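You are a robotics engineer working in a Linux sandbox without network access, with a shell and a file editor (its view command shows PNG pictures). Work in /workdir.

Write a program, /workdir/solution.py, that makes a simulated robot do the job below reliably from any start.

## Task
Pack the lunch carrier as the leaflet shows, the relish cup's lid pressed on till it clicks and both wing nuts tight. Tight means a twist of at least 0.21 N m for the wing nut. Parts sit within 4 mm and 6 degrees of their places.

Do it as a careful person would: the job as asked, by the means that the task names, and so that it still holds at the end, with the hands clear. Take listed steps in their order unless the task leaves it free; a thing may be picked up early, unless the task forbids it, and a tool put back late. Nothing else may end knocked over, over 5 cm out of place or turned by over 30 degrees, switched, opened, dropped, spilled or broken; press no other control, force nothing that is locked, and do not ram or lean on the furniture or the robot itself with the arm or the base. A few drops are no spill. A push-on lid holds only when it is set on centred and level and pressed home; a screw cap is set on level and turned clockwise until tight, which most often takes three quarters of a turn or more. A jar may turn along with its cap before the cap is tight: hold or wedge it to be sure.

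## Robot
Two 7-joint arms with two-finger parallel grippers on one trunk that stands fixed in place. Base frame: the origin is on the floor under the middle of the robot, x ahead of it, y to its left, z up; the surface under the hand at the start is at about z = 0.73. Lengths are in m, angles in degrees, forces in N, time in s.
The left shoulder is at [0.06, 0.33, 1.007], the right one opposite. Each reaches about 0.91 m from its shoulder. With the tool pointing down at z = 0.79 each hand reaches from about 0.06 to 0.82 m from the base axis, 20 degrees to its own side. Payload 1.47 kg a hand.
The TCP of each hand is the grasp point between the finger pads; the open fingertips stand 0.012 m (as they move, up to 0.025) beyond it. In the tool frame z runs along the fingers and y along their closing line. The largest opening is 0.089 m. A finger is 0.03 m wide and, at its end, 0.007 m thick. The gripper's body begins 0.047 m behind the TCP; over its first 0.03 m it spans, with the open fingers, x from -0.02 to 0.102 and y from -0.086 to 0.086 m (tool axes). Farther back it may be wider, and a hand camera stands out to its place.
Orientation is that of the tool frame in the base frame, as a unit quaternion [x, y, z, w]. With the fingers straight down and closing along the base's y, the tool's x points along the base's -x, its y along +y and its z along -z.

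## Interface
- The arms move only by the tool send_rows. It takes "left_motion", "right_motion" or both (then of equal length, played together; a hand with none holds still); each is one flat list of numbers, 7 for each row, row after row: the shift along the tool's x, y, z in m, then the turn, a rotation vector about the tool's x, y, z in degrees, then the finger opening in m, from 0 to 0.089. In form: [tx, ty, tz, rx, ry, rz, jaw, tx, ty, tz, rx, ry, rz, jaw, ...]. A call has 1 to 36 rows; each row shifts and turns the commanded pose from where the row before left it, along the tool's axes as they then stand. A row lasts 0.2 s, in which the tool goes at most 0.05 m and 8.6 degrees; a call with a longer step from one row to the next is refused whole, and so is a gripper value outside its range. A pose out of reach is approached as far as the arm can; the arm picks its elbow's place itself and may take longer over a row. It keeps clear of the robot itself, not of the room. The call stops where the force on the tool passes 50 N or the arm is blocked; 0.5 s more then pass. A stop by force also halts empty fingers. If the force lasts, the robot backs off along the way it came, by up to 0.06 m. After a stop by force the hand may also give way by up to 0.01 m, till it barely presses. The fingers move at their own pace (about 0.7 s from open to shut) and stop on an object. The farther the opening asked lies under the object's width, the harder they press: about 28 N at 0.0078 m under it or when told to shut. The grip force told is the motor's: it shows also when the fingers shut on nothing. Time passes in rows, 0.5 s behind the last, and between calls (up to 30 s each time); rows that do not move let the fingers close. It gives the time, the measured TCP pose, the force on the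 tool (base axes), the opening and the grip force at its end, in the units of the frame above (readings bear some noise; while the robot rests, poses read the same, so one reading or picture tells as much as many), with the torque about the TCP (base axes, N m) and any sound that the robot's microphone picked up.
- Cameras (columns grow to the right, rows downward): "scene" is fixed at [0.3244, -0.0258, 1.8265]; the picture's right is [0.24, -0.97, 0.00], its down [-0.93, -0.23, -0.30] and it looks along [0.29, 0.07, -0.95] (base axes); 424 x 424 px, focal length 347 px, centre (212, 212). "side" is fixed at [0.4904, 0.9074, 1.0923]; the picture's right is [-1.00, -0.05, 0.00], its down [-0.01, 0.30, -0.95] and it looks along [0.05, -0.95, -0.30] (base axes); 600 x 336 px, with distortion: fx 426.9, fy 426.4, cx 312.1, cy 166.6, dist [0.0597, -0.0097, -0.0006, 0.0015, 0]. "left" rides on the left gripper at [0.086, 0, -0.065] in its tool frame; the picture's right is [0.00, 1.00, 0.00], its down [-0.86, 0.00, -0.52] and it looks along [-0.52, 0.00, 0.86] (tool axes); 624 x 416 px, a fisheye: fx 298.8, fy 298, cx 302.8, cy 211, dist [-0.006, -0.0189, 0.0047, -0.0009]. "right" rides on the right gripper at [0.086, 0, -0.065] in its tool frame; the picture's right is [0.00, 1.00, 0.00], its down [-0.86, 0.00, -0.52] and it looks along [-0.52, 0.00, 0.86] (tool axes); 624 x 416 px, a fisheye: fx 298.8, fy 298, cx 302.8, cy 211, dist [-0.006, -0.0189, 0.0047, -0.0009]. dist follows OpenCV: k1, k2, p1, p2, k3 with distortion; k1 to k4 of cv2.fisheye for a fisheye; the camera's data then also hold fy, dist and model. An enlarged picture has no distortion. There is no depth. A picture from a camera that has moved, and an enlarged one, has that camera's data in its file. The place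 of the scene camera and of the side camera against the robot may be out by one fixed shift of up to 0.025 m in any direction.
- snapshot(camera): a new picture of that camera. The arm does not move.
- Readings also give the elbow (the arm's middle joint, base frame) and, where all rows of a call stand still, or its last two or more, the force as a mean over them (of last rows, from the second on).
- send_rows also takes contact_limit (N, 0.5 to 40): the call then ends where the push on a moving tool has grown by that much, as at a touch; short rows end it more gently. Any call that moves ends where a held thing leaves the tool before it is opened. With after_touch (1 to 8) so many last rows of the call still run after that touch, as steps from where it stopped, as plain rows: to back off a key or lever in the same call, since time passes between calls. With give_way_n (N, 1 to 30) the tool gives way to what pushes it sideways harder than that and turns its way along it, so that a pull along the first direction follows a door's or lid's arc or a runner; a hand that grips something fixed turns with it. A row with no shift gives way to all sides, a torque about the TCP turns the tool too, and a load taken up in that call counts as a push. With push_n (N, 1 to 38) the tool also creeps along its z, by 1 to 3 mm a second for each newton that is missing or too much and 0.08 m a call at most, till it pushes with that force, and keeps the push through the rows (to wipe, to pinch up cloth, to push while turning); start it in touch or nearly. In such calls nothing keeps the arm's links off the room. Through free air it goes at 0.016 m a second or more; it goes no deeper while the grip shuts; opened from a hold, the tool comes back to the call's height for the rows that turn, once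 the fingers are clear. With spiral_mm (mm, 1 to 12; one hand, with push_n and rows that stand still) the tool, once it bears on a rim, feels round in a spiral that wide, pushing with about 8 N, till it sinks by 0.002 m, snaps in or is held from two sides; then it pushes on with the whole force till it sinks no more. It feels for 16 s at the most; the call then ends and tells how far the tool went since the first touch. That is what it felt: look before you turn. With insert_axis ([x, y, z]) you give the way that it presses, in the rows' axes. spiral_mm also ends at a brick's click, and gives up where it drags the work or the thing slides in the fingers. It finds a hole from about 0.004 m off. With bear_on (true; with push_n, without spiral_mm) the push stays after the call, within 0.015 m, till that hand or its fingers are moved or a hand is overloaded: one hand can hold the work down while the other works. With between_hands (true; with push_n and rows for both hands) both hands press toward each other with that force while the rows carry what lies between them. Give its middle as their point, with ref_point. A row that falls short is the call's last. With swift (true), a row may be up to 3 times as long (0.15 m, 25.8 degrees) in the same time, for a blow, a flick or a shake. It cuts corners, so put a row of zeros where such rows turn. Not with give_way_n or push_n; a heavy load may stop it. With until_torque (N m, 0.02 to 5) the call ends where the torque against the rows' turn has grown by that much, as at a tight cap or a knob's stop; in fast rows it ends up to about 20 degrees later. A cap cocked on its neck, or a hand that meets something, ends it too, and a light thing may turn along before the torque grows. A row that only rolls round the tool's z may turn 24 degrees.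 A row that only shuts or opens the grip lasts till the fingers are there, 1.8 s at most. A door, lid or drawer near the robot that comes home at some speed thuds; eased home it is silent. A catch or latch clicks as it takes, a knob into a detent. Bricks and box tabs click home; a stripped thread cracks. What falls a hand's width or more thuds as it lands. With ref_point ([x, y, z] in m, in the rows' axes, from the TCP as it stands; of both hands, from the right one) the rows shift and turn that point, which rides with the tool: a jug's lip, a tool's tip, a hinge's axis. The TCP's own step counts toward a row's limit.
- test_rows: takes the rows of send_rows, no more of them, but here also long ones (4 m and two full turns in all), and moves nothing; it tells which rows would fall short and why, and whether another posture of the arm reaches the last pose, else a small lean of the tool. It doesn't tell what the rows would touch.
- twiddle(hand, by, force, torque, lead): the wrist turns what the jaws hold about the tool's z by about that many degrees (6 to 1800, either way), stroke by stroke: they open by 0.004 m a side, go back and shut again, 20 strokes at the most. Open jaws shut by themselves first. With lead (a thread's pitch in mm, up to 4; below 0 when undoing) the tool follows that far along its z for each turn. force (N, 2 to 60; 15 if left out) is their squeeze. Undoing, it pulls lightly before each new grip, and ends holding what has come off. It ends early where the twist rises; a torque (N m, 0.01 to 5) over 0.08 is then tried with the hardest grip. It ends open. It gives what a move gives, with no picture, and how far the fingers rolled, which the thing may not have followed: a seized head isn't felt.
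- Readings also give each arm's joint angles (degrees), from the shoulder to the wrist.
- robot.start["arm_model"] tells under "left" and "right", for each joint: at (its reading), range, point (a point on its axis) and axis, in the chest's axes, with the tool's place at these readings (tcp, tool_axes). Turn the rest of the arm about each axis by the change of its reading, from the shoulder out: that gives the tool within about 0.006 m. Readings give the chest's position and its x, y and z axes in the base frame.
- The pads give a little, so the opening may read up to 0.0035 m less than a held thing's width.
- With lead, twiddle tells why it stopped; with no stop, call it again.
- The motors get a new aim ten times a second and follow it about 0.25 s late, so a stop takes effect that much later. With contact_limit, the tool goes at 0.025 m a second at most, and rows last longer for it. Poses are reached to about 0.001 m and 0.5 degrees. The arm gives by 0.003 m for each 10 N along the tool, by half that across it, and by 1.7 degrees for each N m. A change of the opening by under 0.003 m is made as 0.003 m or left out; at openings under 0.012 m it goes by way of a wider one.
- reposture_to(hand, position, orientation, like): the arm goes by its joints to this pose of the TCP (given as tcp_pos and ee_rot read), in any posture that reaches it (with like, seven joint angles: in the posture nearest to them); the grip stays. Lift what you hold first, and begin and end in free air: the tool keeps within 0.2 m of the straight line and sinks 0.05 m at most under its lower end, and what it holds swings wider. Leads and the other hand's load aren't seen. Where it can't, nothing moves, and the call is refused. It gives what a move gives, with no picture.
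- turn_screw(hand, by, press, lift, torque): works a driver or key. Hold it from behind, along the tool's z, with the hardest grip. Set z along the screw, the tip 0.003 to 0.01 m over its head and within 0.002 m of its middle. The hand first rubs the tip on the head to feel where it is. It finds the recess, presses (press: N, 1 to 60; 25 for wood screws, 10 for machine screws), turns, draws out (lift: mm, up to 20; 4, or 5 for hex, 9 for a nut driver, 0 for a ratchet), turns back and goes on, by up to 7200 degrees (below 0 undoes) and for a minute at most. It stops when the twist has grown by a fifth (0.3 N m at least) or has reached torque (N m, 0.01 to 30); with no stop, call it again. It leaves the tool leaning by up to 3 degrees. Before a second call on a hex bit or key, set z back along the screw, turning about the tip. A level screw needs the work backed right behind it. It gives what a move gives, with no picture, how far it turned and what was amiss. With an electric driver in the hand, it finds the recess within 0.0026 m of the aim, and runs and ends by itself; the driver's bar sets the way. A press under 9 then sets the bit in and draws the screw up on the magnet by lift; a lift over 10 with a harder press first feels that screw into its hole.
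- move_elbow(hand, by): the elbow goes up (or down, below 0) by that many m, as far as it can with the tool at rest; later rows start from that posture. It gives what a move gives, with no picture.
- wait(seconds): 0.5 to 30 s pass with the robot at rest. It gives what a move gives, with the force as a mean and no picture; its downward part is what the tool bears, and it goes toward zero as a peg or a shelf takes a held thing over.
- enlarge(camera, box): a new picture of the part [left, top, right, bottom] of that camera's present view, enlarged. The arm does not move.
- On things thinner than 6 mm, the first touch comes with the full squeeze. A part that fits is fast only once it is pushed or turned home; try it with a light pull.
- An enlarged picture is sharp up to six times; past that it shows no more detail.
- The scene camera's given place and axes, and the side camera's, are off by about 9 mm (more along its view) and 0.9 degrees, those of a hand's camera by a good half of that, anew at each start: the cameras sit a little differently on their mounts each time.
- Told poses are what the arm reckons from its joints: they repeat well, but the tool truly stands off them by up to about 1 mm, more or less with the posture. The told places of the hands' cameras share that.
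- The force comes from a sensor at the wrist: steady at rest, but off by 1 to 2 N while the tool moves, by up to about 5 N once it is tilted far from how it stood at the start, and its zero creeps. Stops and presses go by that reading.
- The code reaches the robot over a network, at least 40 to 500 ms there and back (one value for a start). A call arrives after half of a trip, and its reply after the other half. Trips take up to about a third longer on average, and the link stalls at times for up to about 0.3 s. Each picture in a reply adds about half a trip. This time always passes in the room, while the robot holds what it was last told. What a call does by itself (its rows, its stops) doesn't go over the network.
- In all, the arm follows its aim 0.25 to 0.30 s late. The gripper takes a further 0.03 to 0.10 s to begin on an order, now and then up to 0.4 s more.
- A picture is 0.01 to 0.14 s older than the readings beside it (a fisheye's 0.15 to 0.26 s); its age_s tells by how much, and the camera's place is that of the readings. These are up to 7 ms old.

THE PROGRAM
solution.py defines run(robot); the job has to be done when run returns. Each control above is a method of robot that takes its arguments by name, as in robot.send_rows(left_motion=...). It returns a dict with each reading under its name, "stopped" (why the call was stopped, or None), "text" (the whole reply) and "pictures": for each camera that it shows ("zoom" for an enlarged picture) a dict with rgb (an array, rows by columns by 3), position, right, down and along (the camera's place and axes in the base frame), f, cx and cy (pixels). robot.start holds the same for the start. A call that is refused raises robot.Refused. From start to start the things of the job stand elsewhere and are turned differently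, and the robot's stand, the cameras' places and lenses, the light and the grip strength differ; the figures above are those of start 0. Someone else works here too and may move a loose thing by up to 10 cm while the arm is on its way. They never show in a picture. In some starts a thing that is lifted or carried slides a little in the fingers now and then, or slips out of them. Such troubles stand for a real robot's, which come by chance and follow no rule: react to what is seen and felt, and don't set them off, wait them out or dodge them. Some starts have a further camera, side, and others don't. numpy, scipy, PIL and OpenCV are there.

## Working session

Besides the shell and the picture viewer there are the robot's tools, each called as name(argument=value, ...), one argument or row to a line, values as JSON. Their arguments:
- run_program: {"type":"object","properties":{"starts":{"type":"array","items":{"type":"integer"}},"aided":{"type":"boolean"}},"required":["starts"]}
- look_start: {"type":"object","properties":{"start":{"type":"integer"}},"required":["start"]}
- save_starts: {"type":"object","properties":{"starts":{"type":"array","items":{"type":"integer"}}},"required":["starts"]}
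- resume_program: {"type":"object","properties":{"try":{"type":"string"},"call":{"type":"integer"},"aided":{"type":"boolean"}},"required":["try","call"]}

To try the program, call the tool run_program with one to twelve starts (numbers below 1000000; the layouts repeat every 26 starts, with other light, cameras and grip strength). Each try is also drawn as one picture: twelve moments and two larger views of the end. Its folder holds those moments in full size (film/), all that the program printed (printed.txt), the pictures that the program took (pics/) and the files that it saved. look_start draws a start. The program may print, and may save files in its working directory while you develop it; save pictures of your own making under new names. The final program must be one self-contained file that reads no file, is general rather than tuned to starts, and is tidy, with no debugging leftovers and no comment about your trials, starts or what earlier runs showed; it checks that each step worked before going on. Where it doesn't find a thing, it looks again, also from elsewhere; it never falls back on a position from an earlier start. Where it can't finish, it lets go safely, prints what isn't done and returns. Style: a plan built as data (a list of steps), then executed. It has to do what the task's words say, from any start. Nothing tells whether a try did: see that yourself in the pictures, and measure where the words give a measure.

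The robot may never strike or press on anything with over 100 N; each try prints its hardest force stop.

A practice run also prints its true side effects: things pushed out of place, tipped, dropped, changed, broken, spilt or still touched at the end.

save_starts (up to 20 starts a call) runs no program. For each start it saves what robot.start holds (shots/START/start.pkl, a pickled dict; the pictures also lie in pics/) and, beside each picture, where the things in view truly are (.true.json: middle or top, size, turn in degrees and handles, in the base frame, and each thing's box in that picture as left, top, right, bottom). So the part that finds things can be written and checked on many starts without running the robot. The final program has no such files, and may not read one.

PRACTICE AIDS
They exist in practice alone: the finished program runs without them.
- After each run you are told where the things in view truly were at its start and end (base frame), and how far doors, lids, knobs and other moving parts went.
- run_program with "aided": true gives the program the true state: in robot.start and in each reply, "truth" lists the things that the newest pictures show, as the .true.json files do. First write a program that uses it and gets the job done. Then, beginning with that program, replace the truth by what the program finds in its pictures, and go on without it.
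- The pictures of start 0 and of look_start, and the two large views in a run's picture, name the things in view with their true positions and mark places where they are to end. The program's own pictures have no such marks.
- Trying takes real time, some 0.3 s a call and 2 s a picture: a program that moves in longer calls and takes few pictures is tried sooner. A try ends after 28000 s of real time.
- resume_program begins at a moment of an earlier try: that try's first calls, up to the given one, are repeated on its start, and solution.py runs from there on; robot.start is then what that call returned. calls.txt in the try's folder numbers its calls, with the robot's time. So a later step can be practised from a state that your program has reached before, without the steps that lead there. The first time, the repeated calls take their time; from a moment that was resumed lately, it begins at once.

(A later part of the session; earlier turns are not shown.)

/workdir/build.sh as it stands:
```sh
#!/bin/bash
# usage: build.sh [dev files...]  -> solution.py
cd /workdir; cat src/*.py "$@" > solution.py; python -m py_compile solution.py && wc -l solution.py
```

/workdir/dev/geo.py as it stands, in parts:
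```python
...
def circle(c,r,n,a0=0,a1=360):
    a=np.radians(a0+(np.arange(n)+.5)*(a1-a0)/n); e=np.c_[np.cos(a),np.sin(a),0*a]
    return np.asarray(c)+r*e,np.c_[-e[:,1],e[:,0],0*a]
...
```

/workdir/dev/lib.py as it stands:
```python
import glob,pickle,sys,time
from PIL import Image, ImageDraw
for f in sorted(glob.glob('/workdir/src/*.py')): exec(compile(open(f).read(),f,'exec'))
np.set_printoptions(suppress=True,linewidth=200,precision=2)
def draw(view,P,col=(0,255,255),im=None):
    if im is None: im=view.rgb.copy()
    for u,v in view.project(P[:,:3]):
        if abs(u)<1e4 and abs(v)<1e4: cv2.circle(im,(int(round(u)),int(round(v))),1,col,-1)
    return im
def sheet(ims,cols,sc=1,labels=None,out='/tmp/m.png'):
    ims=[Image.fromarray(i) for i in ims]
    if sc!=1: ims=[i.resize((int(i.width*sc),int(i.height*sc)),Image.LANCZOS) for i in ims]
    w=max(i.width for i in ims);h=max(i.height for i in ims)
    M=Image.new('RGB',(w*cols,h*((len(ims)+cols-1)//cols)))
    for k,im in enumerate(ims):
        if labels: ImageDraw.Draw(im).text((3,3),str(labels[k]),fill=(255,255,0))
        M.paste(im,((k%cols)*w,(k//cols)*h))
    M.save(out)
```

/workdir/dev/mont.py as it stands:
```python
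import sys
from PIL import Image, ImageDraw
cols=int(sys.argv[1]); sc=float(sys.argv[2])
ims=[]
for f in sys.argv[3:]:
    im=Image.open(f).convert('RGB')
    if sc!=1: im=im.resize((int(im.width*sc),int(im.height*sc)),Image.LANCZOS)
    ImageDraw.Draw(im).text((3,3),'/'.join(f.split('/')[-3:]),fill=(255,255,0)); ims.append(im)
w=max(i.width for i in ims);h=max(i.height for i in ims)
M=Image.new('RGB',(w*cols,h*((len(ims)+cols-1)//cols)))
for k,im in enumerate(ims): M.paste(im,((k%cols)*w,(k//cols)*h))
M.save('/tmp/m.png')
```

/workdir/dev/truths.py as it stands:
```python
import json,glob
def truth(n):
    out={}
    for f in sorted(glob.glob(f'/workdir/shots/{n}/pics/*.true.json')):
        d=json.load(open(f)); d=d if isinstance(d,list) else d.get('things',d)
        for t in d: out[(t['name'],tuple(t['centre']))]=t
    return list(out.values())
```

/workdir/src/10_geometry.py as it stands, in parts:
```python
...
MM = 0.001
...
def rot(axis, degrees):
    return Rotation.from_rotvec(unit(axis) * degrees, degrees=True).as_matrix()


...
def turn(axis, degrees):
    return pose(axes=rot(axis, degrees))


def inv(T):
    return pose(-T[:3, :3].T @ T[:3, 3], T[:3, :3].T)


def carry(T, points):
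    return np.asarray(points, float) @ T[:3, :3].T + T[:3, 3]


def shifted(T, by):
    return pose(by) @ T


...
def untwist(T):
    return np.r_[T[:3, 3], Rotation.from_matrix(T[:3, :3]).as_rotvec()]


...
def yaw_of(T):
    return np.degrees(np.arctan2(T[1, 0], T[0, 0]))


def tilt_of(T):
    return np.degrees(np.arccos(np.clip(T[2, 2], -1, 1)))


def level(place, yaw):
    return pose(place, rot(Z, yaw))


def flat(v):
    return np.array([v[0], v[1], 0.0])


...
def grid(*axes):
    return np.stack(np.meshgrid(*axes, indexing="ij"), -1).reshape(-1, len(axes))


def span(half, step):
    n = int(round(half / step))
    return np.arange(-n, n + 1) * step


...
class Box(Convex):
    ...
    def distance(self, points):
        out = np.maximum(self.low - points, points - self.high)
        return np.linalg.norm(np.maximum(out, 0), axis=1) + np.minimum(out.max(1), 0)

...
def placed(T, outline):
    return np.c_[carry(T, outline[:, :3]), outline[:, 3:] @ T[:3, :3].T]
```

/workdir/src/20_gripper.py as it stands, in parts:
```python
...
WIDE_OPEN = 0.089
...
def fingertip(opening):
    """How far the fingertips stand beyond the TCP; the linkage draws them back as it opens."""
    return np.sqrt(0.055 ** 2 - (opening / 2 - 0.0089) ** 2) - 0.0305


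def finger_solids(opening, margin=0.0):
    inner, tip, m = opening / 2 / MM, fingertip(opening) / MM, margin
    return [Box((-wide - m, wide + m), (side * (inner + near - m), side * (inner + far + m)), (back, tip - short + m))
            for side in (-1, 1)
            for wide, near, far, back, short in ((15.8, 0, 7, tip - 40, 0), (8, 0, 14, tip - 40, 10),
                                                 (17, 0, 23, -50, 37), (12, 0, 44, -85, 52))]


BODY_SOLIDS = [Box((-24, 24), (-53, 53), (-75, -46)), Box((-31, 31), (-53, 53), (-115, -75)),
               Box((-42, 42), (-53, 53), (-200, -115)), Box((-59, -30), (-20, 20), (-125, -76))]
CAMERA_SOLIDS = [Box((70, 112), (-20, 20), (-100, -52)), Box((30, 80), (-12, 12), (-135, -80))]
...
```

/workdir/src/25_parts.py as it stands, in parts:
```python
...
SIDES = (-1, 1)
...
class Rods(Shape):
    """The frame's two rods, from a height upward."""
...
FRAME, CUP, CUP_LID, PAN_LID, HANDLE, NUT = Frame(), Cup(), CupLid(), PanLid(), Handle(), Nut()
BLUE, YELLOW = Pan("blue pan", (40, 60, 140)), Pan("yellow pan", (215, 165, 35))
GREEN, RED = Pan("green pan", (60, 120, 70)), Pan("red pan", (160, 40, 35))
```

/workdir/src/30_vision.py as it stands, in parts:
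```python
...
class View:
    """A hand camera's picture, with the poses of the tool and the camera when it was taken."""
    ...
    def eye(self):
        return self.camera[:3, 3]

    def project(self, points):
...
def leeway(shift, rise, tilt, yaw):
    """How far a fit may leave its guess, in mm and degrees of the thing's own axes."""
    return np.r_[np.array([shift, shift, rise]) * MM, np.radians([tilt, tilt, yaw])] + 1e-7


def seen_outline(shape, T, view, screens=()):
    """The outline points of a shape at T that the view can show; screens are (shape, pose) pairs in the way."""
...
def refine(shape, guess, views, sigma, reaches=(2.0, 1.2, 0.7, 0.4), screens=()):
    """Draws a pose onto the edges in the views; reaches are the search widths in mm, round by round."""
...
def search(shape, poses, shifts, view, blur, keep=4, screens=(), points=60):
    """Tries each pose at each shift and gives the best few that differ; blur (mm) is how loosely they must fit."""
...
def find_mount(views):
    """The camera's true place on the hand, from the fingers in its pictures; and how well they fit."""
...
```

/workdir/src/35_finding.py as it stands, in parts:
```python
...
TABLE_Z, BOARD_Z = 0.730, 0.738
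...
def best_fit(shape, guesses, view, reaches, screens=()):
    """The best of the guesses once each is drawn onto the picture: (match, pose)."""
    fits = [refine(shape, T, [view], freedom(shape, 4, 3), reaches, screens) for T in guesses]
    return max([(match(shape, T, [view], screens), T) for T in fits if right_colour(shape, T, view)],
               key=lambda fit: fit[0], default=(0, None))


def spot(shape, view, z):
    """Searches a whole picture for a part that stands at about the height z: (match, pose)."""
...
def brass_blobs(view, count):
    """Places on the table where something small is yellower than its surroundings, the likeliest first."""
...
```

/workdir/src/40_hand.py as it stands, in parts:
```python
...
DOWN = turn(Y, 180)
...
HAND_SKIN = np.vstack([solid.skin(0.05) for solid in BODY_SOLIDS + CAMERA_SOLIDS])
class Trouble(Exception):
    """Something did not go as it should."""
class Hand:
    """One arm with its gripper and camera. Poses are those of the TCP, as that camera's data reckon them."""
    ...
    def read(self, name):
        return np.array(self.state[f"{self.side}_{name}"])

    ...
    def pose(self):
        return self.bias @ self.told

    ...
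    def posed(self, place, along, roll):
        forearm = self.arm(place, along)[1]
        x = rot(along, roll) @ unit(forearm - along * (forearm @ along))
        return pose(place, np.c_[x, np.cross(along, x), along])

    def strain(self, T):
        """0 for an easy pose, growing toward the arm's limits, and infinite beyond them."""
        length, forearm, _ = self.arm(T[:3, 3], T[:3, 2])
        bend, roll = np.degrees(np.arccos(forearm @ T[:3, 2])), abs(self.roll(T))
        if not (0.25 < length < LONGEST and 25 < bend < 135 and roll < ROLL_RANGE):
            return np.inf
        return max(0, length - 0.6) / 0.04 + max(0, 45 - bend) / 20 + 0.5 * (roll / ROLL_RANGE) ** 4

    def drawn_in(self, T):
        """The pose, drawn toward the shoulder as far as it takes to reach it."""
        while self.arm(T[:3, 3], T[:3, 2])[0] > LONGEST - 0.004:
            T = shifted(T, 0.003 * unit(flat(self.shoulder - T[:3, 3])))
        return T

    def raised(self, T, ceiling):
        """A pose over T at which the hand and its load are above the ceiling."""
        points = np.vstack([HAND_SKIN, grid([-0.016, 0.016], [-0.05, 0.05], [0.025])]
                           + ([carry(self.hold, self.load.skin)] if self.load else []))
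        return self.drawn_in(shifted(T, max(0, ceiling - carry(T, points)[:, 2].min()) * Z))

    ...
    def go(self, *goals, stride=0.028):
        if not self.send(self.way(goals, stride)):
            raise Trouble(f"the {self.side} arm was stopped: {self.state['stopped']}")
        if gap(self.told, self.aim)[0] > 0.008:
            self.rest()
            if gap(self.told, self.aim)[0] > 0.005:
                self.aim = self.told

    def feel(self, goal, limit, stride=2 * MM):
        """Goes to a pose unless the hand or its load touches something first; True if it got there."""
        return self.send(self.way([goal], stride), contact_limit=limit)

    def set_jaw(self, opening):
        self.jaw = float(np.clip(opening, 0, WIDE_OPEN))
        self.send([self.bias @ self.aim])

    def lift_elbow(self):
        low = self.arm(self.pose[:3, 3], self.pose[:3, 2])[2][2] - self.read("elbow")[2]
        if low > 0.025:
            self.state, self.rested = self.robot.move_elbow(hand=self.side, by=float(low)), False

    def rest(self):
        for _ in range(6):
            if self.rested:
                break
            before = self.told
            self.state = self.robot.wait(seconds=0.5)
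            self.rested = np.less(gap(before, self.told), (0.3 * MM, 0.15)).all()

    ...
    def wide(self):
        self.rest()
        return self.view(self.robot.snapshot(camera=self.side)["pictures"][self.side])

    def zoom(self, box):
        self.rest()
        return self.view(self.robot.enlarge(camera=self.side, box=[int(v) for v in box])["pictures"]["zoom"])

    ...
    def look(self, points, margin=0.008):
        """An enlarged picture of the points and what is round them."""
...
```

run_program(
  starts=[11,15,21],
  aided=true,
)

```text
start 11: the program ran to its end; ended at 33 s after 15 calls; force stops 0; side effects: none; picture: runs/009_start11/film.png
truly, at the start (base frame, m): carrier frame middle [0.548, -0.026, 0.83], turned 175.0 degrees; blue lunch pan middle [0.536, -0.409, 0.759], turned -71.0 degrees; yellow lunch pan middle [0.56, 0.33, 0.759], turned 0.0 degrees; green lunch pan middle [0.56, -0.24, 0.759], turned 0.0 degrees; red lunch pan middle [0.56, 0.18, 0.759], turned 0.0 degrees; relish cup middle [0.784, 0.236, 0.75], turned 170.0 degrees; lunch pan lid middle [0.733, 0.335, 0.751], turned -90.0 degrees; carrier handle middle [0.744, -0.416, 0.774], turned -91.0 degrees; relish cup lid middle [0.735, 0.138, 0.744], turned -90.0 degrees; wing nut middle [0.705, -0.415, 0.747], turned -90.0 degrees; wing nut middle [0.656, -0.401, 0.745], turned 0.0 degrees; parts board middle [0.63, 0.255, 0.734], turned -90.0 degrees
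truly, at the end (base frame, m): carrier frame middle [0.548, -0.026, 0.83], turned 175.0 degrees; blue lunch pan middle [0.536, -0.409, 0.759], turned -71.0 degrees; yellow lunch pan middle [0.56, 0.33, 0.759], turned 0.0 degrees; green lunch pan middle [0.56, -0.24, 0.759], turned 0.0 degrees; red lunch pan middle [0.56, 0.18, 0.759], turned 0.0 degrees; relish cup middle [0.784, 0.236, 0.75], turned 170.0 degrees; lunch pan lid middle [0.733, 0.335, 0.751], turned -90.0 degrees; carrier handle middle [0.744, -0.416, 0.774], turned -91.0 degrees; relish cup lid middle [0.735, 0.138, 0.744], turned -90.0 degrees; wing nut middle [0.705, -0.415, 0.747], turned -90.0 degrees; wing nut middle [0.656, -0.401, 0.745], turned 0.0 degrees; parts board middle [0.63, -0.315, 0.734], turned -90.0 degrees; parts board middle [0.63, 0.255, 0.734], turned -90.0 degrees; lunch carrier leaflet middle [0.934, 0.091, 0.863], turned -92.0 degrees
mount 0.9326923076923077 
survey left 13.6 err [ 0.5  0.4 -0.4 -0.1  0.1  0.2] j [43.7, 3.3, -43.1, 115.4, 3.0, 42.1, -1.0] roll -1 elbow [ 125.1  318.  1297.1] [ 125.4  328.7 1297.6]
mount 0.9519230769230769 
survey right 29.2 err [ 1.   0.1  0.1 -0.2 -0.  -0.1] j [15.8, 3.7, -8.1, 113.9, -3.4, 42.7, 9.9] roll 11 elbow [ 130.1 -317.9 1295.9] [ 130.1 -320.2 1296.4]

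start 15: the program ran to its end; ended at 28 s after 16 calls; force stops 0; side effects: none; picture: runs/009_start15/film.png
truly, at the start (base frame, m): carrier frame middle [0.611, 0.067, 0.83], turned -81.0 degrees; blue lunch pan middle [0.61, -0.29, 0.759], turned 0.0 degrees; yellow lunch pan middle [0.594, 0.442, 0.759], turned 148.0 degrees; green lunch pan middle [0.61, -0.14, 0.759], turned 0.0 degrees; red lunch pan middle [0.601, 0.282, 0.759], turned -2.0 degrees; relish cup middle [0.778, 0.315, 0.75], turned -92.0 degrees; lunch pan lid middle [0.78, 0.43, 0.751], turned -92.0 degrees; carrier handle middle [0.785, -0.16, 0.778], turned -90.0 degrees; relish cup lid middle [0.774, 0.233, 0.744], turned -92.0 degrees; wing nut middle [0.724, -0.27, 0.745], turned -177.0 degrees; wing nut middle [0.744, -0.24, 0.745], turned -179.0 degrees; parts board middle [0.68, -0.215, 0.734], turned -90.0 degrees
truly, at the end (base frame, m): carrier frame middle [0.611, 0.067, 0.83], turned -81.0 degrees; blue lunch pan middle [0.61, -0.29, 0.759], turned 0.0 degrees; yellow lunch pan middle [0.594, 0.442, 0.759], turned 148.0 degrees; green lunch pan middle [0.61, -0.14, 0.759], turned 0.0 degrees; red lunch pan middle [0.601, 0.282, 0.759], turned -2.0 degrees; relish cup middle [0.778, 0.315, 0.75], turned -92.0 degrees; lunch pan lid middle [0.78, 0.43, 0.751], turned -92.0 degrees; carrier handle middle [0.785, -0.16, 0.778], turned -90.0 degrees; relish cup lid middle [0.774, 0.233, 0.744], turned -92.0 degrees; wing nut middle [0.724, -0.27, 0.745], turned -177.0 degrees; wing nut middle [0.744, -0.24, 0.745], turned -179.0 degrees; parts board middle [0.674, 0.354, 0.734], turned -92.0 degrees; parts board middle [0.68, -0.215, 0.734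], turned -90.0 degrees; lunch carrier leaflet middle [0.99, 0.189, 0.863], turned -88.0 degrees
mount 0.9711538461538461 
survey left 12.2 err [ 0.3 -0.1 -0.3  0.1 -0.1  0.1] j [16.5, 2.8, -15.6, 114.8, 0.2, 42.8, 0.9] roll -2 elbow [ 125.9  325.1 1296.9] [ 125.8  328.7 1297.5]
mount 0.9807692307692307 
survey right 25.9 err [ 0.6 -0.2  0.  -0.1 -0.3 -0. ] j [2.7, 3.8, 5.4, 113.7, -4.3, 43.1, 10.7] roll 10 elbow [ 131.1 -322.1 1295.8] [ 130.4 -320.1 1296.3]

start 21: the program ran to its end; ended at 30 s after 14 calls; force stops 0; side effects: none; picture: runs/009_start21/film.png
truly, at the start (base frame, m): carrier frame middle [0.578, 0.003, 0.83], turned -90.0 degrees; blue lunch pan middle [0.56, -0.34, 0.759], turned 0.0 degrees; yellow lunch pan middle [0.565, 0.464, 0.759], turned 59.0 degrees; green lunch pan middle [0.528, -0.191, 0.759], turned -10.0 degrees; red lunch pan middle [0.56, 0.23, 0.759], turned 0.0 degrees; relish cup middle [0.735, 0.27, 0.75], turned -90.0 degrees; lunch pan lid middle [0.733, 0.385, 0.751], turned -90.0 degrees; carrier handle middle [0.735, -0.21, 0.778], turned -90.0 degrees; relish cup lid middle [0.735, 0.188, 0.744], turned -90.0 degrees; wing nut middle [0.672, -0.357, 0.745], turned -84.0 degrees; wing nut middle [0.782, -0.365, 0.745], turned -170.0 degrees; parts board middle [0.63, 0.305, 0.734], turned -90.0 degrees; parts board middle [0.63, -0.265, 0.734], turned -90.0 degrees
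truly, at the end (base frame, m): carrier frame middle [0.578, 0.003, 0.83], turned -90.0 degrees; blue lunch pan middle [0.56, -0.34, 0.759], turned 0.0 degrees; yellow lunch pan middle [0.565, 0.464, 0.759], turned 59.0 degrees; green lunch pan middle [0.528, -0.191, 0.759], turned -10.0 degrees; red lunch pan middle [0.56, 0.23, 0.759], turned 0.0 degrees; relish cup middle [0.735, 0.27, 0.75], turned -90.0 degrees; lunch pan lid middle [0.733, 0.385, 0.751], turned -90.0 degrees; carrier handle middle [0.735, -0.21, 0.778], turned -90.0 degrees; relish cup lid middle [0.735, 0.188, 0.744], turned -90.0 degrees; wing nut middle [0.672, -0.357, 0.745], turned -84.0 degrees; wing nut middle [0.782, -0.365, 0.745], turned -170.0 degrees; parts board middle [0.63, -0.265, 0.734], turned -90.0 degrees; parts board middle [0.63, 0.305, 0.734], turned -90.0 degrees; lunch carrier leaflet middle [0.927, 0.134, 0.863], turned -88.0 degrees
mount 0.9519230769230769 
survey left 12.0 err [-0.  -0.3  0.2  0.2 -0.1  0.1] j [25.0, 2.8, -24.3, 115.3, 1.0, 42.3, 0.4] roll -2 elbow [ 124.9  323.  1297. ] [ 125.7  328.8 1297.5]
mount 0.9038461538461539 
survey right 26.9 err [-0.1 -0.8 -0.2  0.  -0.2 -0.1] j [-4.9, 3.6, 13.1, 114.1, -5.2, 42.9, 11.1] roll 10 elbow [ 130.3 -324.  1296.1] [ 129.8 -320.  1296.4]
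```

```bash
cd /workdir; cat > /tmp/t.py <<'E'
exec(open('/workdir/dev/lib.py').read()); exec(open('/workdir/dev/truths.py').read())
names={BLUE:'blue lunch pan',YELLOW:'yellow lunch pan',GREEN:'green lunch pan',RED:'red lunch pan',CUP:'relish cup',CUP_LID:'relish cup lid',PAN_LID:'lunch pan lid',HANDLE:'carrier handle',FRAME:'carrier frame'}
ims=[]
for n in (11,15,21):
    TR=truth(n)
    for tag,h,p,op,mount,_ in pickle.load(open(f'runs/009_start{n}/log.pkl','rb')):
        if tag!='survey': continue
        v=View(p,mount,op); out=f'{n} {h[0]}'; t0=time.time(); im=v.rgb.copy()
        for sh,nm in names.items():
            t=[t for t in TR if t['name']==nm][0]; c=np.array(t['centre'])
            q,T=spot(sh,v,TABLE_Z if sh is FRAME else BOARD_Z)
            vis=abs(c[1]-v.eye[1])<.35
            ok=T is not None and np.linalg.norm(T[:2,3]-c[:2])<.025
            out+=f" {nm[:3]+nm[-1]}:{'' if ok else '!' if vis else '-'}{q:.2f}"+(f"({np.linalg.norm(T[:2,3]-c[:2])*1e3:.0f})" if ok else '')
            if q>.4: draw(v,placed(T,seen_outline(sh,T,v))[::2],(0,255,255) if ok else (255,0,255),im)
        B=brass_blobs(v,6)
        for i,b in enumerate(B): cv2.circle(im,tuple(v.project(b).astype(int)),16,(255,255,0),1)
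        for t in TR:
            if t['name']=='wing nut' and abs(t['centre'][1]-v.eye[1])<.4:
                out+=' nut'+str([i for i,b in enumerate(B) if np.linalg.norm(b[:2]-t['centre'][:2])<.015])
        print(out,len(B),round(time.time()-t0,1)); ims.append(im)
sheet(ims,2,1.4)
E
python /tmp/t.py
```

```text
11 l blun:-0.00 yeln:0.78(2) gren:-0.39 redn:0.77(0) relp:0.89(0) reld:0.88(2) lund:0.98(0) care:-0.37 care:0.67(1) 6 8.6
11 r blun:0.79(3) yeln:-0.00 gren:0.74(3) redn:0.65(1) relp:-0.46 reld:0.78(3) lund:-0.90 care:0.63(4) care:0.67(1) nut[4] nut[1] 6 8.3
15 l blun:-0.00 yeln:0.80(1) gren:-0.39 redn:0.79(1) relp:0.92(1) reld:0.88(1) lund:0.95(1) care:-0.29 care:0.64(3) 6 8.4
15 r blun:0.85(4) yeln:-0.00 gren:0.78(3) redn:-0.00 relp:-0.37 reld:-0.39 lund:-0.62 care:0.72(4) care:0.60(3) nut[4] nut[3] 6 7.9
21 l blun:-0.00 yeln:0.74(1) gren:-0.34 redn:0.72(1) relp:0.94(2) reld:0.84(1) lund:0.97(0) care:-0.31 care:0.55(2) 6 8.0
21 r blun:0.77(2) yeln:-0.00 gren:0.69(2) redn:-0.00 relp:-0.29 reld:0.61(10) lund:-0.61 care:0.73(3) care:0.62(3) nut[2] nut[1] 6 8.0
```

View /tmp/m.png

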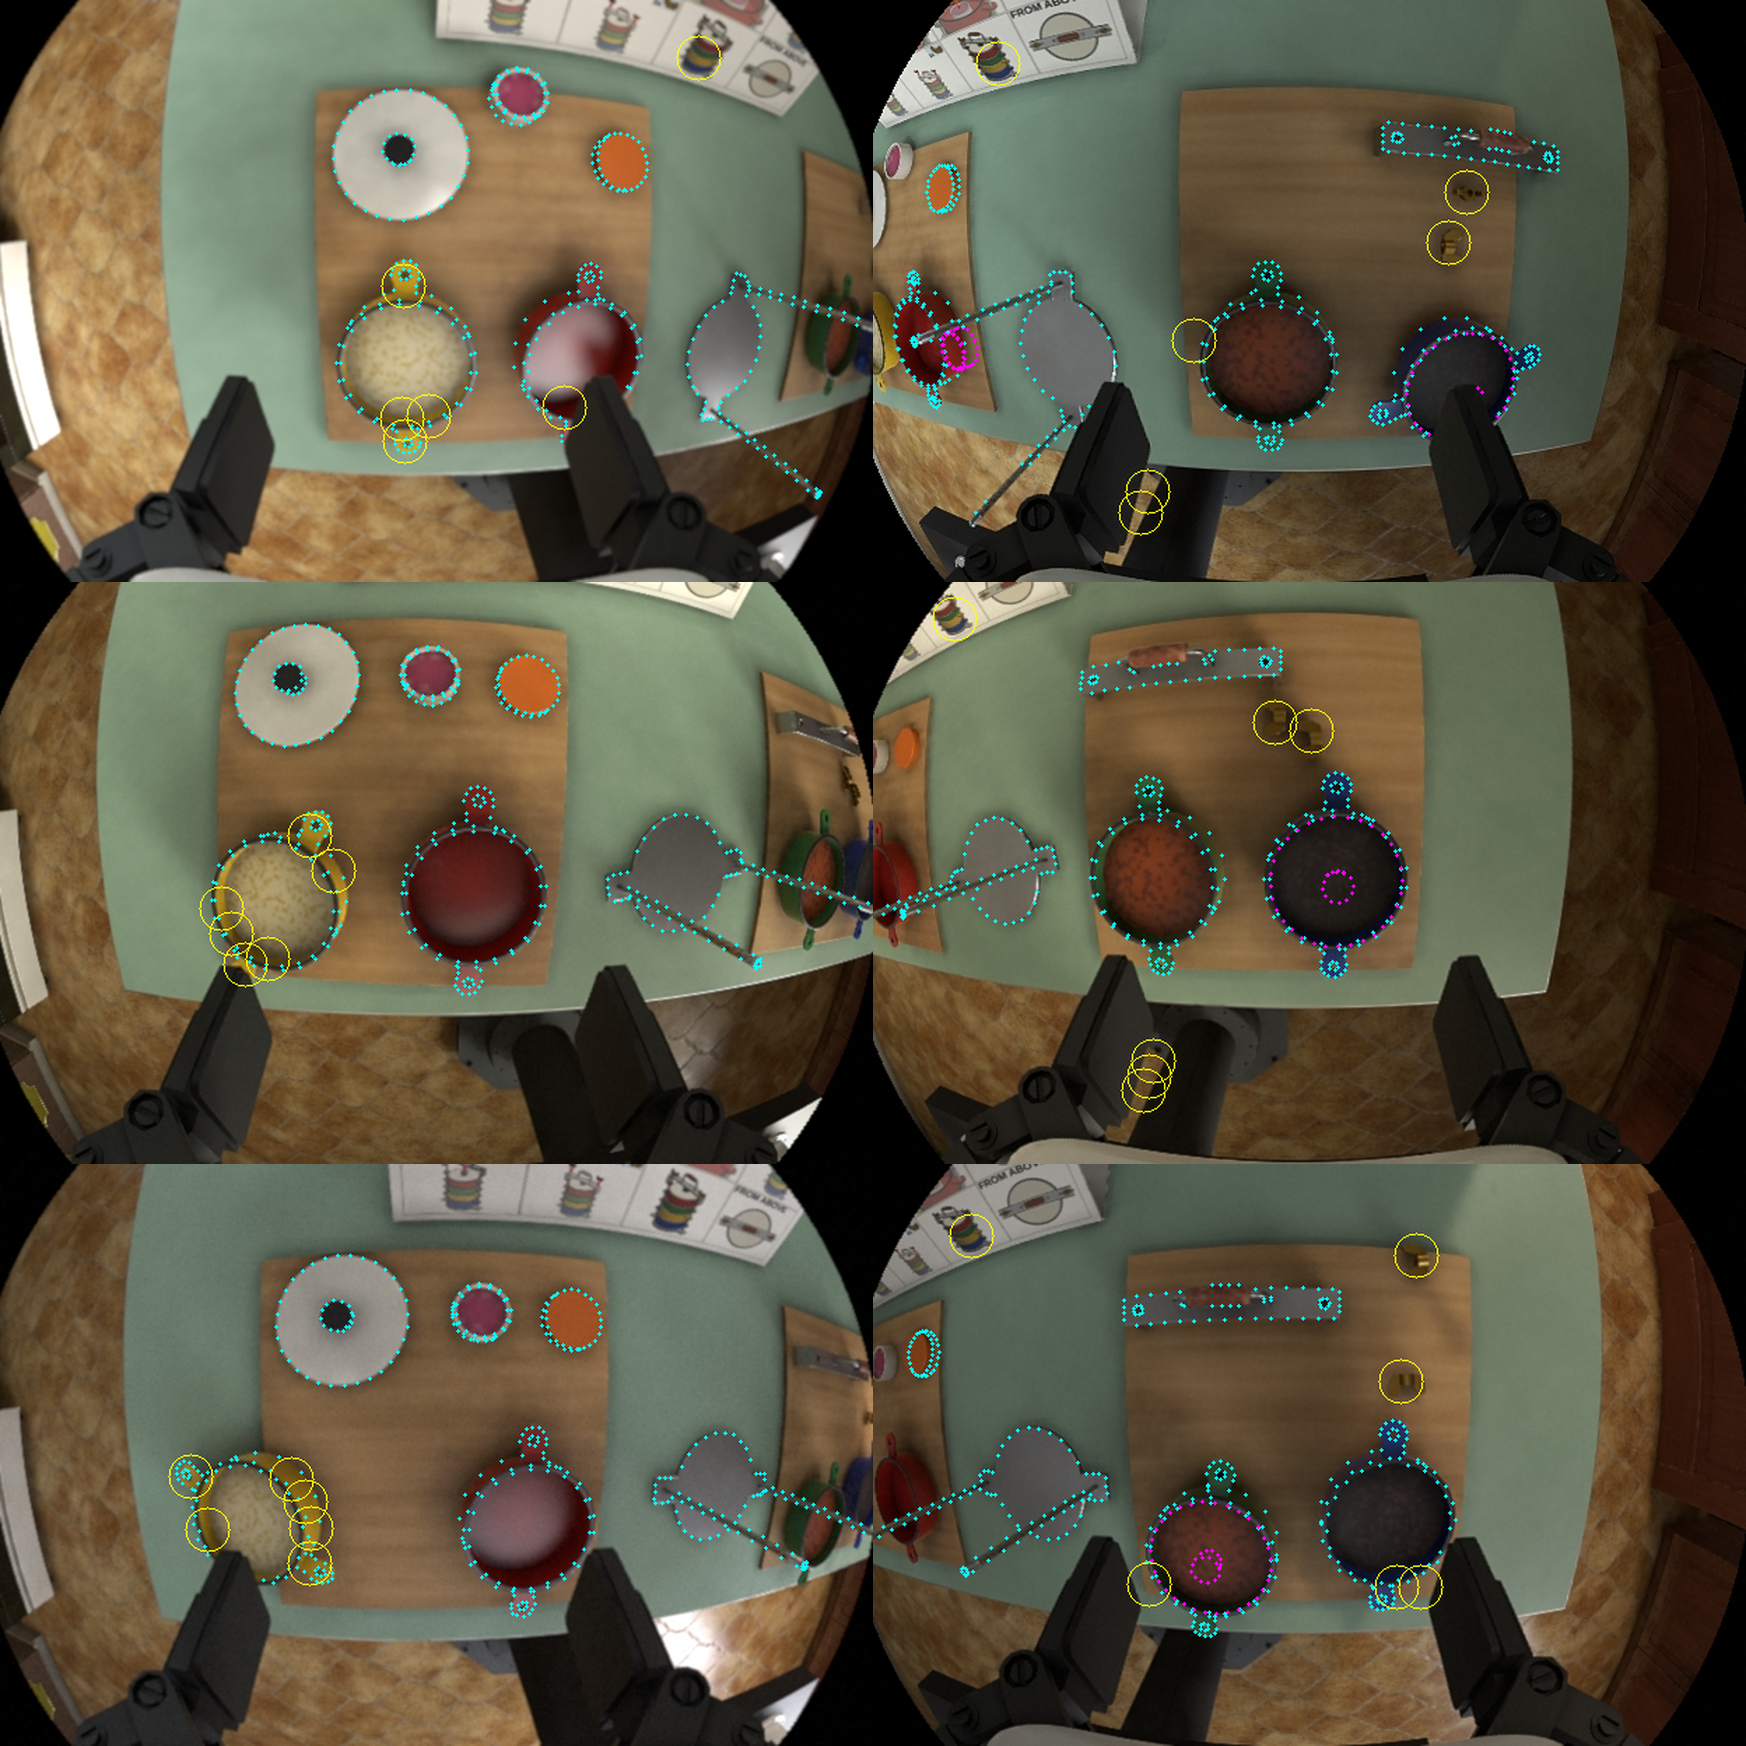

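```bash
cd /workdir; cat > src/45_grips.py <<'E'


# ---------------------------------------------------------------- ways to hold the parts

@dataclass
class Grip:
    """The tool's pose in a part's axes; the part's width there; the openings to come with and to hold by."""

    at: np.ndarray
    width: float
    opening: float
    shut: float
    cost: float


def grip(tip, yaw, width, lean=0, spare=8, squeeze=10, cost=0):
    """A grip with the middle of the fingertips at tip and the closing line along y turned by yaw (mm, degrees).
    A lean above 0 tips the tool about that line so that its camera rises."""
    at = level(np.array(tip) * MM, yaw) @ DOWN @ turn(Y, lean) @ pose((0, 0, -fingertip(width * MM)))
    return Grip(at, width * MM, (width + 2 * spare) * MM, max(0, width - squeeze) * MM, cost + abs(lean) / 20)


def wall_grips():
    return [grip(rot(Z, side + off) @ (54, 0, 29), side + off + flip, 4, lean, spare=9, cost=abs(off) / 30)
            for side in (90, 270) for off in (0, -15, 15, -30, 30) for flip in (-90, 90) for lean in (0, -8, 8)]
E
cat > src/50_job.py <<'E'


# ---------------------------------------------------------------- the job

PAN_FOOT, PAN_PITCH = 3 * MM, 39 * MM
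LOOSE_PARTS = [FRAME, BLUE, YELLOW, GREEN, RED, HANDLE, PAN_LID, CUP, CUP_LID]
SURVEY_SPOTS = [(0.62, 0.29), (0.62, 0.08), (0.62, 0.48), (0.52, 0.18), (0.52, 0.40), (0.68, 0.20)]


class Job:
    def __init__(self, robot):
        self.robot = robot
        self.hands = [Hand(robot, "left"), Hand(robot, "right")]
        self.places = {}
        self.packed = {}
        self.busy = None

    # Moving about.

    @property
    def ceiling(self):
        return TABLE_Z + (0.255 if HANDLE in self.packed else 0.222)

    def travel(self, hand, goal):
        if self.busy not in (None, hand):
            self.park(self.busy)
        self.busy = hand
        hand.go(hand.raised(hand.pose, self.ceiling), hand.raised(goal, self.ceiling))
        hand.lift_elbow()
        hand.go(goal)

    def park(self, hand):
        self.busy = hand
        self.travel(hand, hand.posed(np.array([0.42, 0.48 * hand.outward, 1.03]), -Z, 0))
        self.busy = None

    def obstacles(self, without=()):
        poses = {**self.places, **{part: self.places[FRAME] @ T for part, T in self.packed.items()}}
        return np.vstack([np.zeros((0, 3))] + [carry(T, part.skin) for part, T in poses.items() if part not in without])

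    def effort(self, hand, T, opening, obstacles, rise):
        """How awkward it is for the hand to come down to T from that much higher."""
        cost = max(hand.strain(T), hand.strain(shifted(T, rise * Z)))
        if np.isfinite(cost):
            near = obstacles[np.linalg.norm(obstacles[:, :2] - T[:2, 3], axis=1) < 0.2]
            points = carry(inv(T), np.vstack([near - h * Z for h in (0, 0.015, 0.04, 0.08)] + [[(9, 9, 9)]]))
            room = min(s.distance(points).min() for s in finger_solids(opening) + BODY_SOLIDS + CAMERA_SOLIDS)
            cost += np.inf if room < 2 * MM else max(0, 1 - room / 0.02) ** 2 * 4
            cost += max(0, carry(T, HAND_SKIN)[:, 0].max() - max(0.8, T[0, 3] + 0.04)) / 0.015
        return cost

    def best_goal(self, hand, hold, opening, goals, obstacles, rise):
        """Of the poses where a held part may go, the one that suits the hand best: (effort, pose)."""
        return min([(self.effort(hand, goal @ inv(hold), opening, obstacles, rise), goal) for goal in goals],
                   key=lambda option: option[0])

    def choose(self, part, grips, goals, rise):
        """The hand and the grip that take the part from its place to one of the goals with least effort."""
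        obstacles, at = self.obstacles(without=[part]), self.places[part]
        options = [(g.cost + self.effort(hand, at @ g.at, g.opening, obstacles, 0.03), hand, g)
                   for hand in self.hands for g in grips]
        least, choice = np.inf, None
        for cost, hand, g in sorted(options, key=lambda option: option[0]):
            if cost >= least:
                break
            cost += self.best_goal(hand, inv(g.at), g.opening, goals, obstacles, rise)[0]
            if cost < least:
                least, choice = cost, (hand, g)
        if choice is None:
            raise Trouble(f"there is no free way to take the {part.name}")
        return choice

    # Looking.

    def calibrate(self):
        for hand in self.hands:
            for y in (0.32, 0.2, 0.42, 0.26):
                hand.jaw = 0.05
                self.travel(hand, hand.posed(np.array([0.52, y * hand.outward, 1.0]), -Z, 0))
                hand.mount, quality = find_mount([hand.zoom([180, 190, 430, 416])])
                if quality > 0.8:
                    break
            else:
                raise Trouble(f"the {hand.side} camera does not show its fingers clearly")
            self.survey(hand, SURVEY_SPOTS[0])

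    def survey(self, hand, spot_):
        hand.jaw = WIDE_OPEN
        self.travel(hand, pose((spot_[0], 0.03 + spot_[1] * hand.outward, 1.0), rot(Y, -20) @ rot(X, 180)))
        self.take_stock(hand.wide())

    def take_stock(self, view):
        for part in LOOSE_PARTS:
            if part not in self.places and part not in self.packed:
                score, T = spot(part, view, TABLE_Z if part is FRAME else BOARD_Z)
                if score > (0.45 if part is FRAME else 0.6) and abs(T[1, 3] - view.eye[1]) < 0.36 and all(
                        np.linalg.norm((T - other)[:2, 3]) > 0.04 for other in self.places.values()):
                    self.places[part] = T

    def locate(self, part):
        for spot_ in SURVEY_SPOTS:
            for hand in self.hands:
                if part not in self.places:
                    self.survey(hand, spot_)
        if part not in self.places:
            raise Trouble(f"the {part.name} is nowhere to be seen")
        return self.places[part]

    def sight(self, hand, part, reach):
        """Measures a loose part from close by; reach (mm) is how far off it may be."""
        guess = self.places.pop(part)
        view = hand.look(carry(guess, part.skin), margin=reach * MM)
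        score, T = near_fit(part, guess, view, reach)
        if score < 0.55:
            raise Trouble(f"the {part.name} is no longer where it was")
        self.places[part] = T
        return T

    def check_hold(self, hand, view):
        score, T = near_fit(hand.load, view.tool @ hand.hold, view, 3)
        if score < 0.5:
            raise Trouble(f"the {hand.load.name} is not in the fingers as it was")
        hand.hold = inv(view.tool) @ T

    # Handling.

    def fetch(self, part, grips, goals, rise):
        self.locate(part)
        hand, g = self.choose(part, grips, goals, rise)
        hand.jaw = g.opening
        self.travel(hand, hand.drawn_in(shifted(self.places[part] @ g.at, 0.09 * Z)))
        hand.go(shifted(self.sight(hand, part, 12) @ g.at, 0.03 * Z))
        at = self.sight(hand, part, 3)
        hand.go(shifted(at @ g.at, 0.03 * Z))
        if not hand.feel(at @ g.at, 5, stride=4 * MM):
            raise Trouble(f"the fingers met something on their way round the {part.name}")
        hand.set_jaw(g.shut)
        hand.load, hand.hold = part, inv(hand.pose) @ self.places.pop(part)
        hand.go(shifted(hand.pose, 0.025 * Z), stride=8 * MM)
        self.check_hold(hand, hand.look(carry(hand.pose @ hand.hold, part.skin)))
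        return hand, g
E
cat >> src/35_finding.py <<'E'


def near_fit(shape, guess, view, reach, screens=()):
    """Fits a part that is within reach (mm) of a guess: (match, pose)."""
    step = reach / 6 * MM
    turns = [guess @ turn(Z, a) for a in (span(reach, reach / 3) if shape.period else [0])]
    guesses = search(shape, turns, grid(span(reach * MM, step), span(reach * MM, step), [0]), view, step / MM,
                     keep=2, screens=screens)
    return best_fit(shape, [guess] + guesses, view, (3, 2, 1.2, 0.7, 0.4), screens)
E
cat > dev/hooks.py <<'E'


import pickle, time as _time
np.set_printoptions(suppress=True,precision=1,linewidth=220)
LOG=[]; LAST={'clock':0,'truth':[]}
def P6(T): return f"{T[:3,3]*1000} y{yaw_of(T):.1f} t{tilt_of(T):.1f}"
def V6(T): return untwist(T)*[1e3,1e3,1e3,57.3,57.3,57.3]
class Spy:
    def __init__(s,r): s.r=r; s.start=r.start; s.Refused=r.Refused; s.n=0
    def __getattr__(s,k):
        f=getattr(s.r,k)
        def g(**a):
            r=f(**a); s.n+=1; LAST['n']=s.n
            if 'clock' in r: LAST['clock']=r['clock']
            if r.get('truth'): LAST['truth']=r['truth']
            snd=[l for l in r.get('text','').split('\n') if any(w in l.lower() for w in('sound','click','thud','heard','crack'))]
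            if snd: say('SOUND',[x[:200] for x in snd],[k for k in r if 'sound' in k])
            if r.get('stopped'): say('stop:',r['stopped'][:110])
            return r
        return g
def say(*a): print(f"[{LAST.get('n',0)} {LAST['clock']:.0f}s]",*a)
_view=Hand.view
def _v(self,picture):
    v=_view(self,picture); v.rec=dict(n=LAST.get('n',0),side=self.side,picture=picture,mount=self.mount,opening=v.opening,fits={},truth=LAST['truth'],hold=self.hold); LOG.append(v.rec); return v
Hand.view=_v
_match=match
def match(shape,T,views,screens=()):
    q=_match(shape,T,views,screens)
    for v in views:
        if hasattr(v,'rec') and q>=v.rec['fits'].get(shape.name,(-1,))[0]-(1 if len(views)>1 else 0): v.rec['fits'][shape.name]=(q,T,v.project(carry(T,seen_outline(shape,T,v,screens)[:,:3])))
    return q
def dump():
    for r in LOG:
        im=r['picture']['rgb'].copy(); y=14
        for name,(q,T,px) in r['fits'].items():
            if q>.3:
                for u,v in px: cv2.circle(im,(int(round(u)),int(round(v))),1,(0,255,255),-1)
            cv2.putText(im,f"{name} {q:.2f}",(3,y+14),0,.5,(255,255,0)); y+=14
        cv2.putText(im,f"#{r['n']} {r['side']}",(3,14),0,.5,(255,255,0))
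        cv2.imwrite(f"v{r['n']:04d}.jpg",im[...,::-1])
        r['picture']=dict(r['picture'],rgb=cv2.imencode('.jpg',r['picture']['rgb'],[cv2.IMWRITE_JPEG_QUALITY,97,cv2.IMWRITE_JPEG_SAMPLING_FACTOR,cv2.IMWRITE_JPEG_SAMPLING_FACTOR_444])[1])
    pickle.dump(LOG,open('views.pkl','wb'))
def st(h,tag=''):
    say(tag,h.side[0],P6(h.pose),'lag',V6(inv(h.aim)@h.told)[:3],'F',h.read('force'),'M',np.array2string(h.read('wrist_torque'),precision=2),'jaw',round(float(h.read('opening'))*1000,1),h.read('grasp_force'))
E
cat > dev/x2.py <<'E'


def run(robot):
    robot=Spy(robot); job=Job(robot)
    try:
        job.calibrate()
        for p,T in job.places.items(): say(p.name,P6(T))
        for k,pan in enumerate([BLUE,YELLOW,GREEN,RED]):
            F=job.places[FRAME]; seat=pose((0,0,PAN_FOOT+k*PAN_PITCH))
            goals=[F@seat@turn(Z,a) for a in(0,180)]
            hand,g=job.fetch(pan,wall_grips(),goals,0.18-k*PAN_PITCH); st(hand,'lifted'); say('hold vs plan',V6(g.at@hand.hold),'grip',P6(g.at))
            _,goal=job.best_goal(hand,hand.hold,g.opening,goals,job.obstacles(),0.17-k*PAN_PITCH)
            rel=inv(F)@goal
            tool=lambda h: shifted(F@rel,(h-seat[2,3])*Z)@inv(hand.hold)
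            T0=tool(.21); views=[]; rods=Rods(100)
            for i,s in enumerate(SIDES):
                tip=carry(F,[s*.074,0,.2]); 
                P=shifted(T0,flat(tip-carry(T0,(.06,0,0)))); P=hand.drawn_in(shifted(P,.02*Z))
                job.travel(hand,P); views.append(hand.look(np.array([tip,tip-.05*Z]),.015))
            hand.go(shifted(T0,.01*Z)); scr=lambda v:[(pan,v.tool@hand.hold)]
            views.append(hand.look(np.vstack([carry(hand.pose@hand.hold,pan.skin)])))
            job.check_hold(hand,views[-1]); say('hold vs plan',V6(g.at@hand.hold))
            F=refine(rods,F,views,leeway(4,2,.1,3),(4,3,2,1.2,.7,.4)); say('rods',P6(F),match(rods,F,views))
            hand.go(tool(.18),stride=.01); hand.rest(); st(hand,'hover')
            v=hand.look(carry(hand.pose@hand.hold,pan.skin)); job.check_hold(hand,v); views.append(v)
            F=refine(rods,F,views,leeway(4,2,.1,3),(1.2,.7,.4)); say('rods',P6(F),match(rods,F,views)); job.places[FRAME]=F
            hand.go(tool(.178)); hand.rest(); say('off',V6(inv(F@rel)@hand.pose@hand.hold))
            ok=hand.feel(tool(.16),3,stride=1*MM); st(hand,f'in {ok}'); say('off',V6(inv(F@rel)@hand.pose@hand.hold))
            v=hand.look(carry(hand.pose@hand.hold,pan.skin)); job.check_hold(hand,v); say('hold vs plan',V6(g.at@hand.hold))
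            if not ok: break
            ok=hand.feel(tool(seat[2,3]-.005),5,stride=4*MM); hand.rest(); st(hand,f'down {ok}'); say('off',V6(inv(F@rel)@hand.pose@hand.hold))
            hand.set_jaw(g.opening); hand.load=None; hand.go(shifted(hand.pose,.04*Z))
            q,T=near_fit(pan,F@rel,hand.look(carry(F@rel,pan.skin)),3); say('seated',q,V6(inv(F@rel)@T)); job.packed[pan]=inv(F)@T
        job.park(job.busy)
    except Trouble as e: say('TROUBLE',e)
    finally: dump()
E
./build.sh dev/hooks.py dev/x2.py
```

```text
1111 solution.py
```

run_program(
  starts=[6],
  aided=true,
)

```text
start 6: the program ran to its end; ended at 105 s after 55 calls; force stops 0; side effects: lc blue is still touched; picture: runs/010_start6/film.png
truly, at the start (base frame, m): carrier frame middle [0.59, 0.013, 0.83], turned -83.0 degrees; blue lunch pan middle [0.588, -0.349, 0.759], turned 91.0 degrees; yellow lunch pan middle [0.51, 0.429, 0.759], turned 137.0 degrees; green lunch pan middle [0.53, -0.188, 0.759], turned 178.0 degrees; red lunch pan middle [0.56, 0.23, 0.759], turned 0.0 degrees; relish cup middle [0.77, 0.29, 0.75], turned -90.0 degrees; lunch pan lid middle [0.733, 0.385, 0.751], turned -90.0 degrees; carrier handle middle [0.735, -0.21, 0.778], turned -90.0 degrees; relish cup lid middle [0.735, 0.188, 0.744], turned -90.0 degrees; wing nut middle [0.649, -0.225, 0.745], turned -40.0 degrees; wing nut middle [0.76, -0.365, 0.747], turned -90.0 degrees; parts board middle [0.63, 0.305, 0.734], turned -90.0 degrees
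truly, at the end (base frame, m): carrier frame middle [0.59, 0.013, 0.83], turned -82.0 degrees; blue lunch pan middle [0.399, -0.529, 1.001], turned 157.0 degrees; yellow lunch pan middle [0.51, 0.429, 0.759], turned 137.0 degrees; green lunch pan middle [0.53, -0.188, 0.759], turned 178.0 degrees; red lunch pan middle [0.56, 0.23, 0.759], turned 0.0 degrees; relish cup middle [0.77, 0.29, 0.75], turned -90.0 degrees; lunch pan lid middle [0.733, 0.385, 0.751], turned -90.0 degrees; carrier handle middle [0.735, -0.21, 0.778], turned -90.0 degrees; relish cup lid middle [0.735, 0.188, 0.744], turned -90.0 degrees; wing nut middle [0.648, -0.224, 0.745], turned -40.0 degrees; wing nut middle [0.76, -0.365, 0.747], turned -90.0 degrees; parts board middle [0.63, 0.305, 0.734], turned -90.0 degrees; parts board middle [0.63, -0.265, 0.734], turned -90.0 degrees
[18 42s] frame [591.7  13.  730.8] y97.0 t1.1
[18 42s] yellow pan [512.4 429.8 736.3] y136.6 t0.3
[18 42s] red pan [562.3 230.4 738.5] y0.2 t1.2
[18 42s] pan lid [735.6 384.5 738. ] y-0.0 t0.9
[18 42s] relish cup [772.7 289.2 737.1] y-0.0 t1.0
[18 42s] relish cup lid [736.8 187.1 736.6] y0.0 t1.0
[18 42s] blue pan [ 590.9 -348.9  737.8] y90.5 t1.3
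[18 42s] green pan [ 531.4 -187.7  737.6] y177.7 t0.7
[18 42s] handle [ 737.6 -209.5  736.4] y90.4 t2.6
[32 65s] lifted r [ 642.7 -348.8  816.3] y-89.2 t179.6 lag [ 0.2 -0.1  0.5] F [-0.2  0.  -2.6] M [ 0.01 -0.16 -0.01] jaw 5.5 24.7
[32 65s] hold vs plan [ 0.2 -1.   0.2 -0.6 -0.2 -0.1] grip [ -0.  -54.   53.1] y180.0 t180.0
[44 86s] hold vs plan [ 0.1 -1.1 -0.4 -0.9  0.1  0.1]
[44 86s] rods [593.1  14.3 730.4] y97.1 t0.9 0.3246256978046724
[46 89s] hover r [539.7   7.5 962.6] y97.0 t178.3 lag [-0.   0.6 -0.3] F [-0.3  0.  -2.2] M [-0.02  0.09  0.01] jaw 5.5 25.6
[47 89s] rods [592.8  14.  730.2] y97.0 t0.7 0.3620365954303048
[49 92s] off [ -1.1   2.4 175.3   0.1   0.2   0.1]
[50 95s] stop: stopped in row 12 (right hand): the force on the tool changed by as much as was asked; the commanded pose now 
[50 95s] in False r [539.8   7.7 950.5] y96.9 t178.1 lag [0. 0. 0.] F [-0.6 -0.7 -1. ] M [ 0.04  0.03 -0.02] jaw 5.5 25.4
[50 95s] off [ -1.5   3.  165.6   0.3   0.4  -0. ]
[53 97s] hold vs plan [-0.2 -0.9  0.1 -0.4  0.6  0.1]
```

```bash
cd /workdir; cat > dev/vs.py <<'E'
import sys,glob,subprocess
run=sys.argv[1]; lo,hi=int(sys.argv[2]),int(sys.argv[3]); cols=sys.argv[4] if len(sys.argv)>4 else '4'; sc=sys.argv[5] if len(sys.argv)>5 else '0.75'
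fs=[f for f in sorted(glob.glob(f'/workdir/runs/{run}/v[0-9]*.jpg')) if lo<=int(f[-8:-4])<=hi]
print([f[-8:-4] for f in fs]); subprocess.run(['python','/workdir/dev/mont.py',cols,sc]+fs)
E
sed -i "s|ImageDraw.Draw(im).text((3,3),'/'.join(f.split('/')\[-3:\]),fill=(255,255,0))|ImageDraw.Draw(im).text((3,im.height-12),'/'.join(f.split('/')[-2:]),fill=(255,255,0))|" dev/mont.py
python dev/vs.py 010_start6 20 60 4 0.75
```

```text
['0022', '0026', '0032', '0037', '0041', '0044', '0047', '0053']
```

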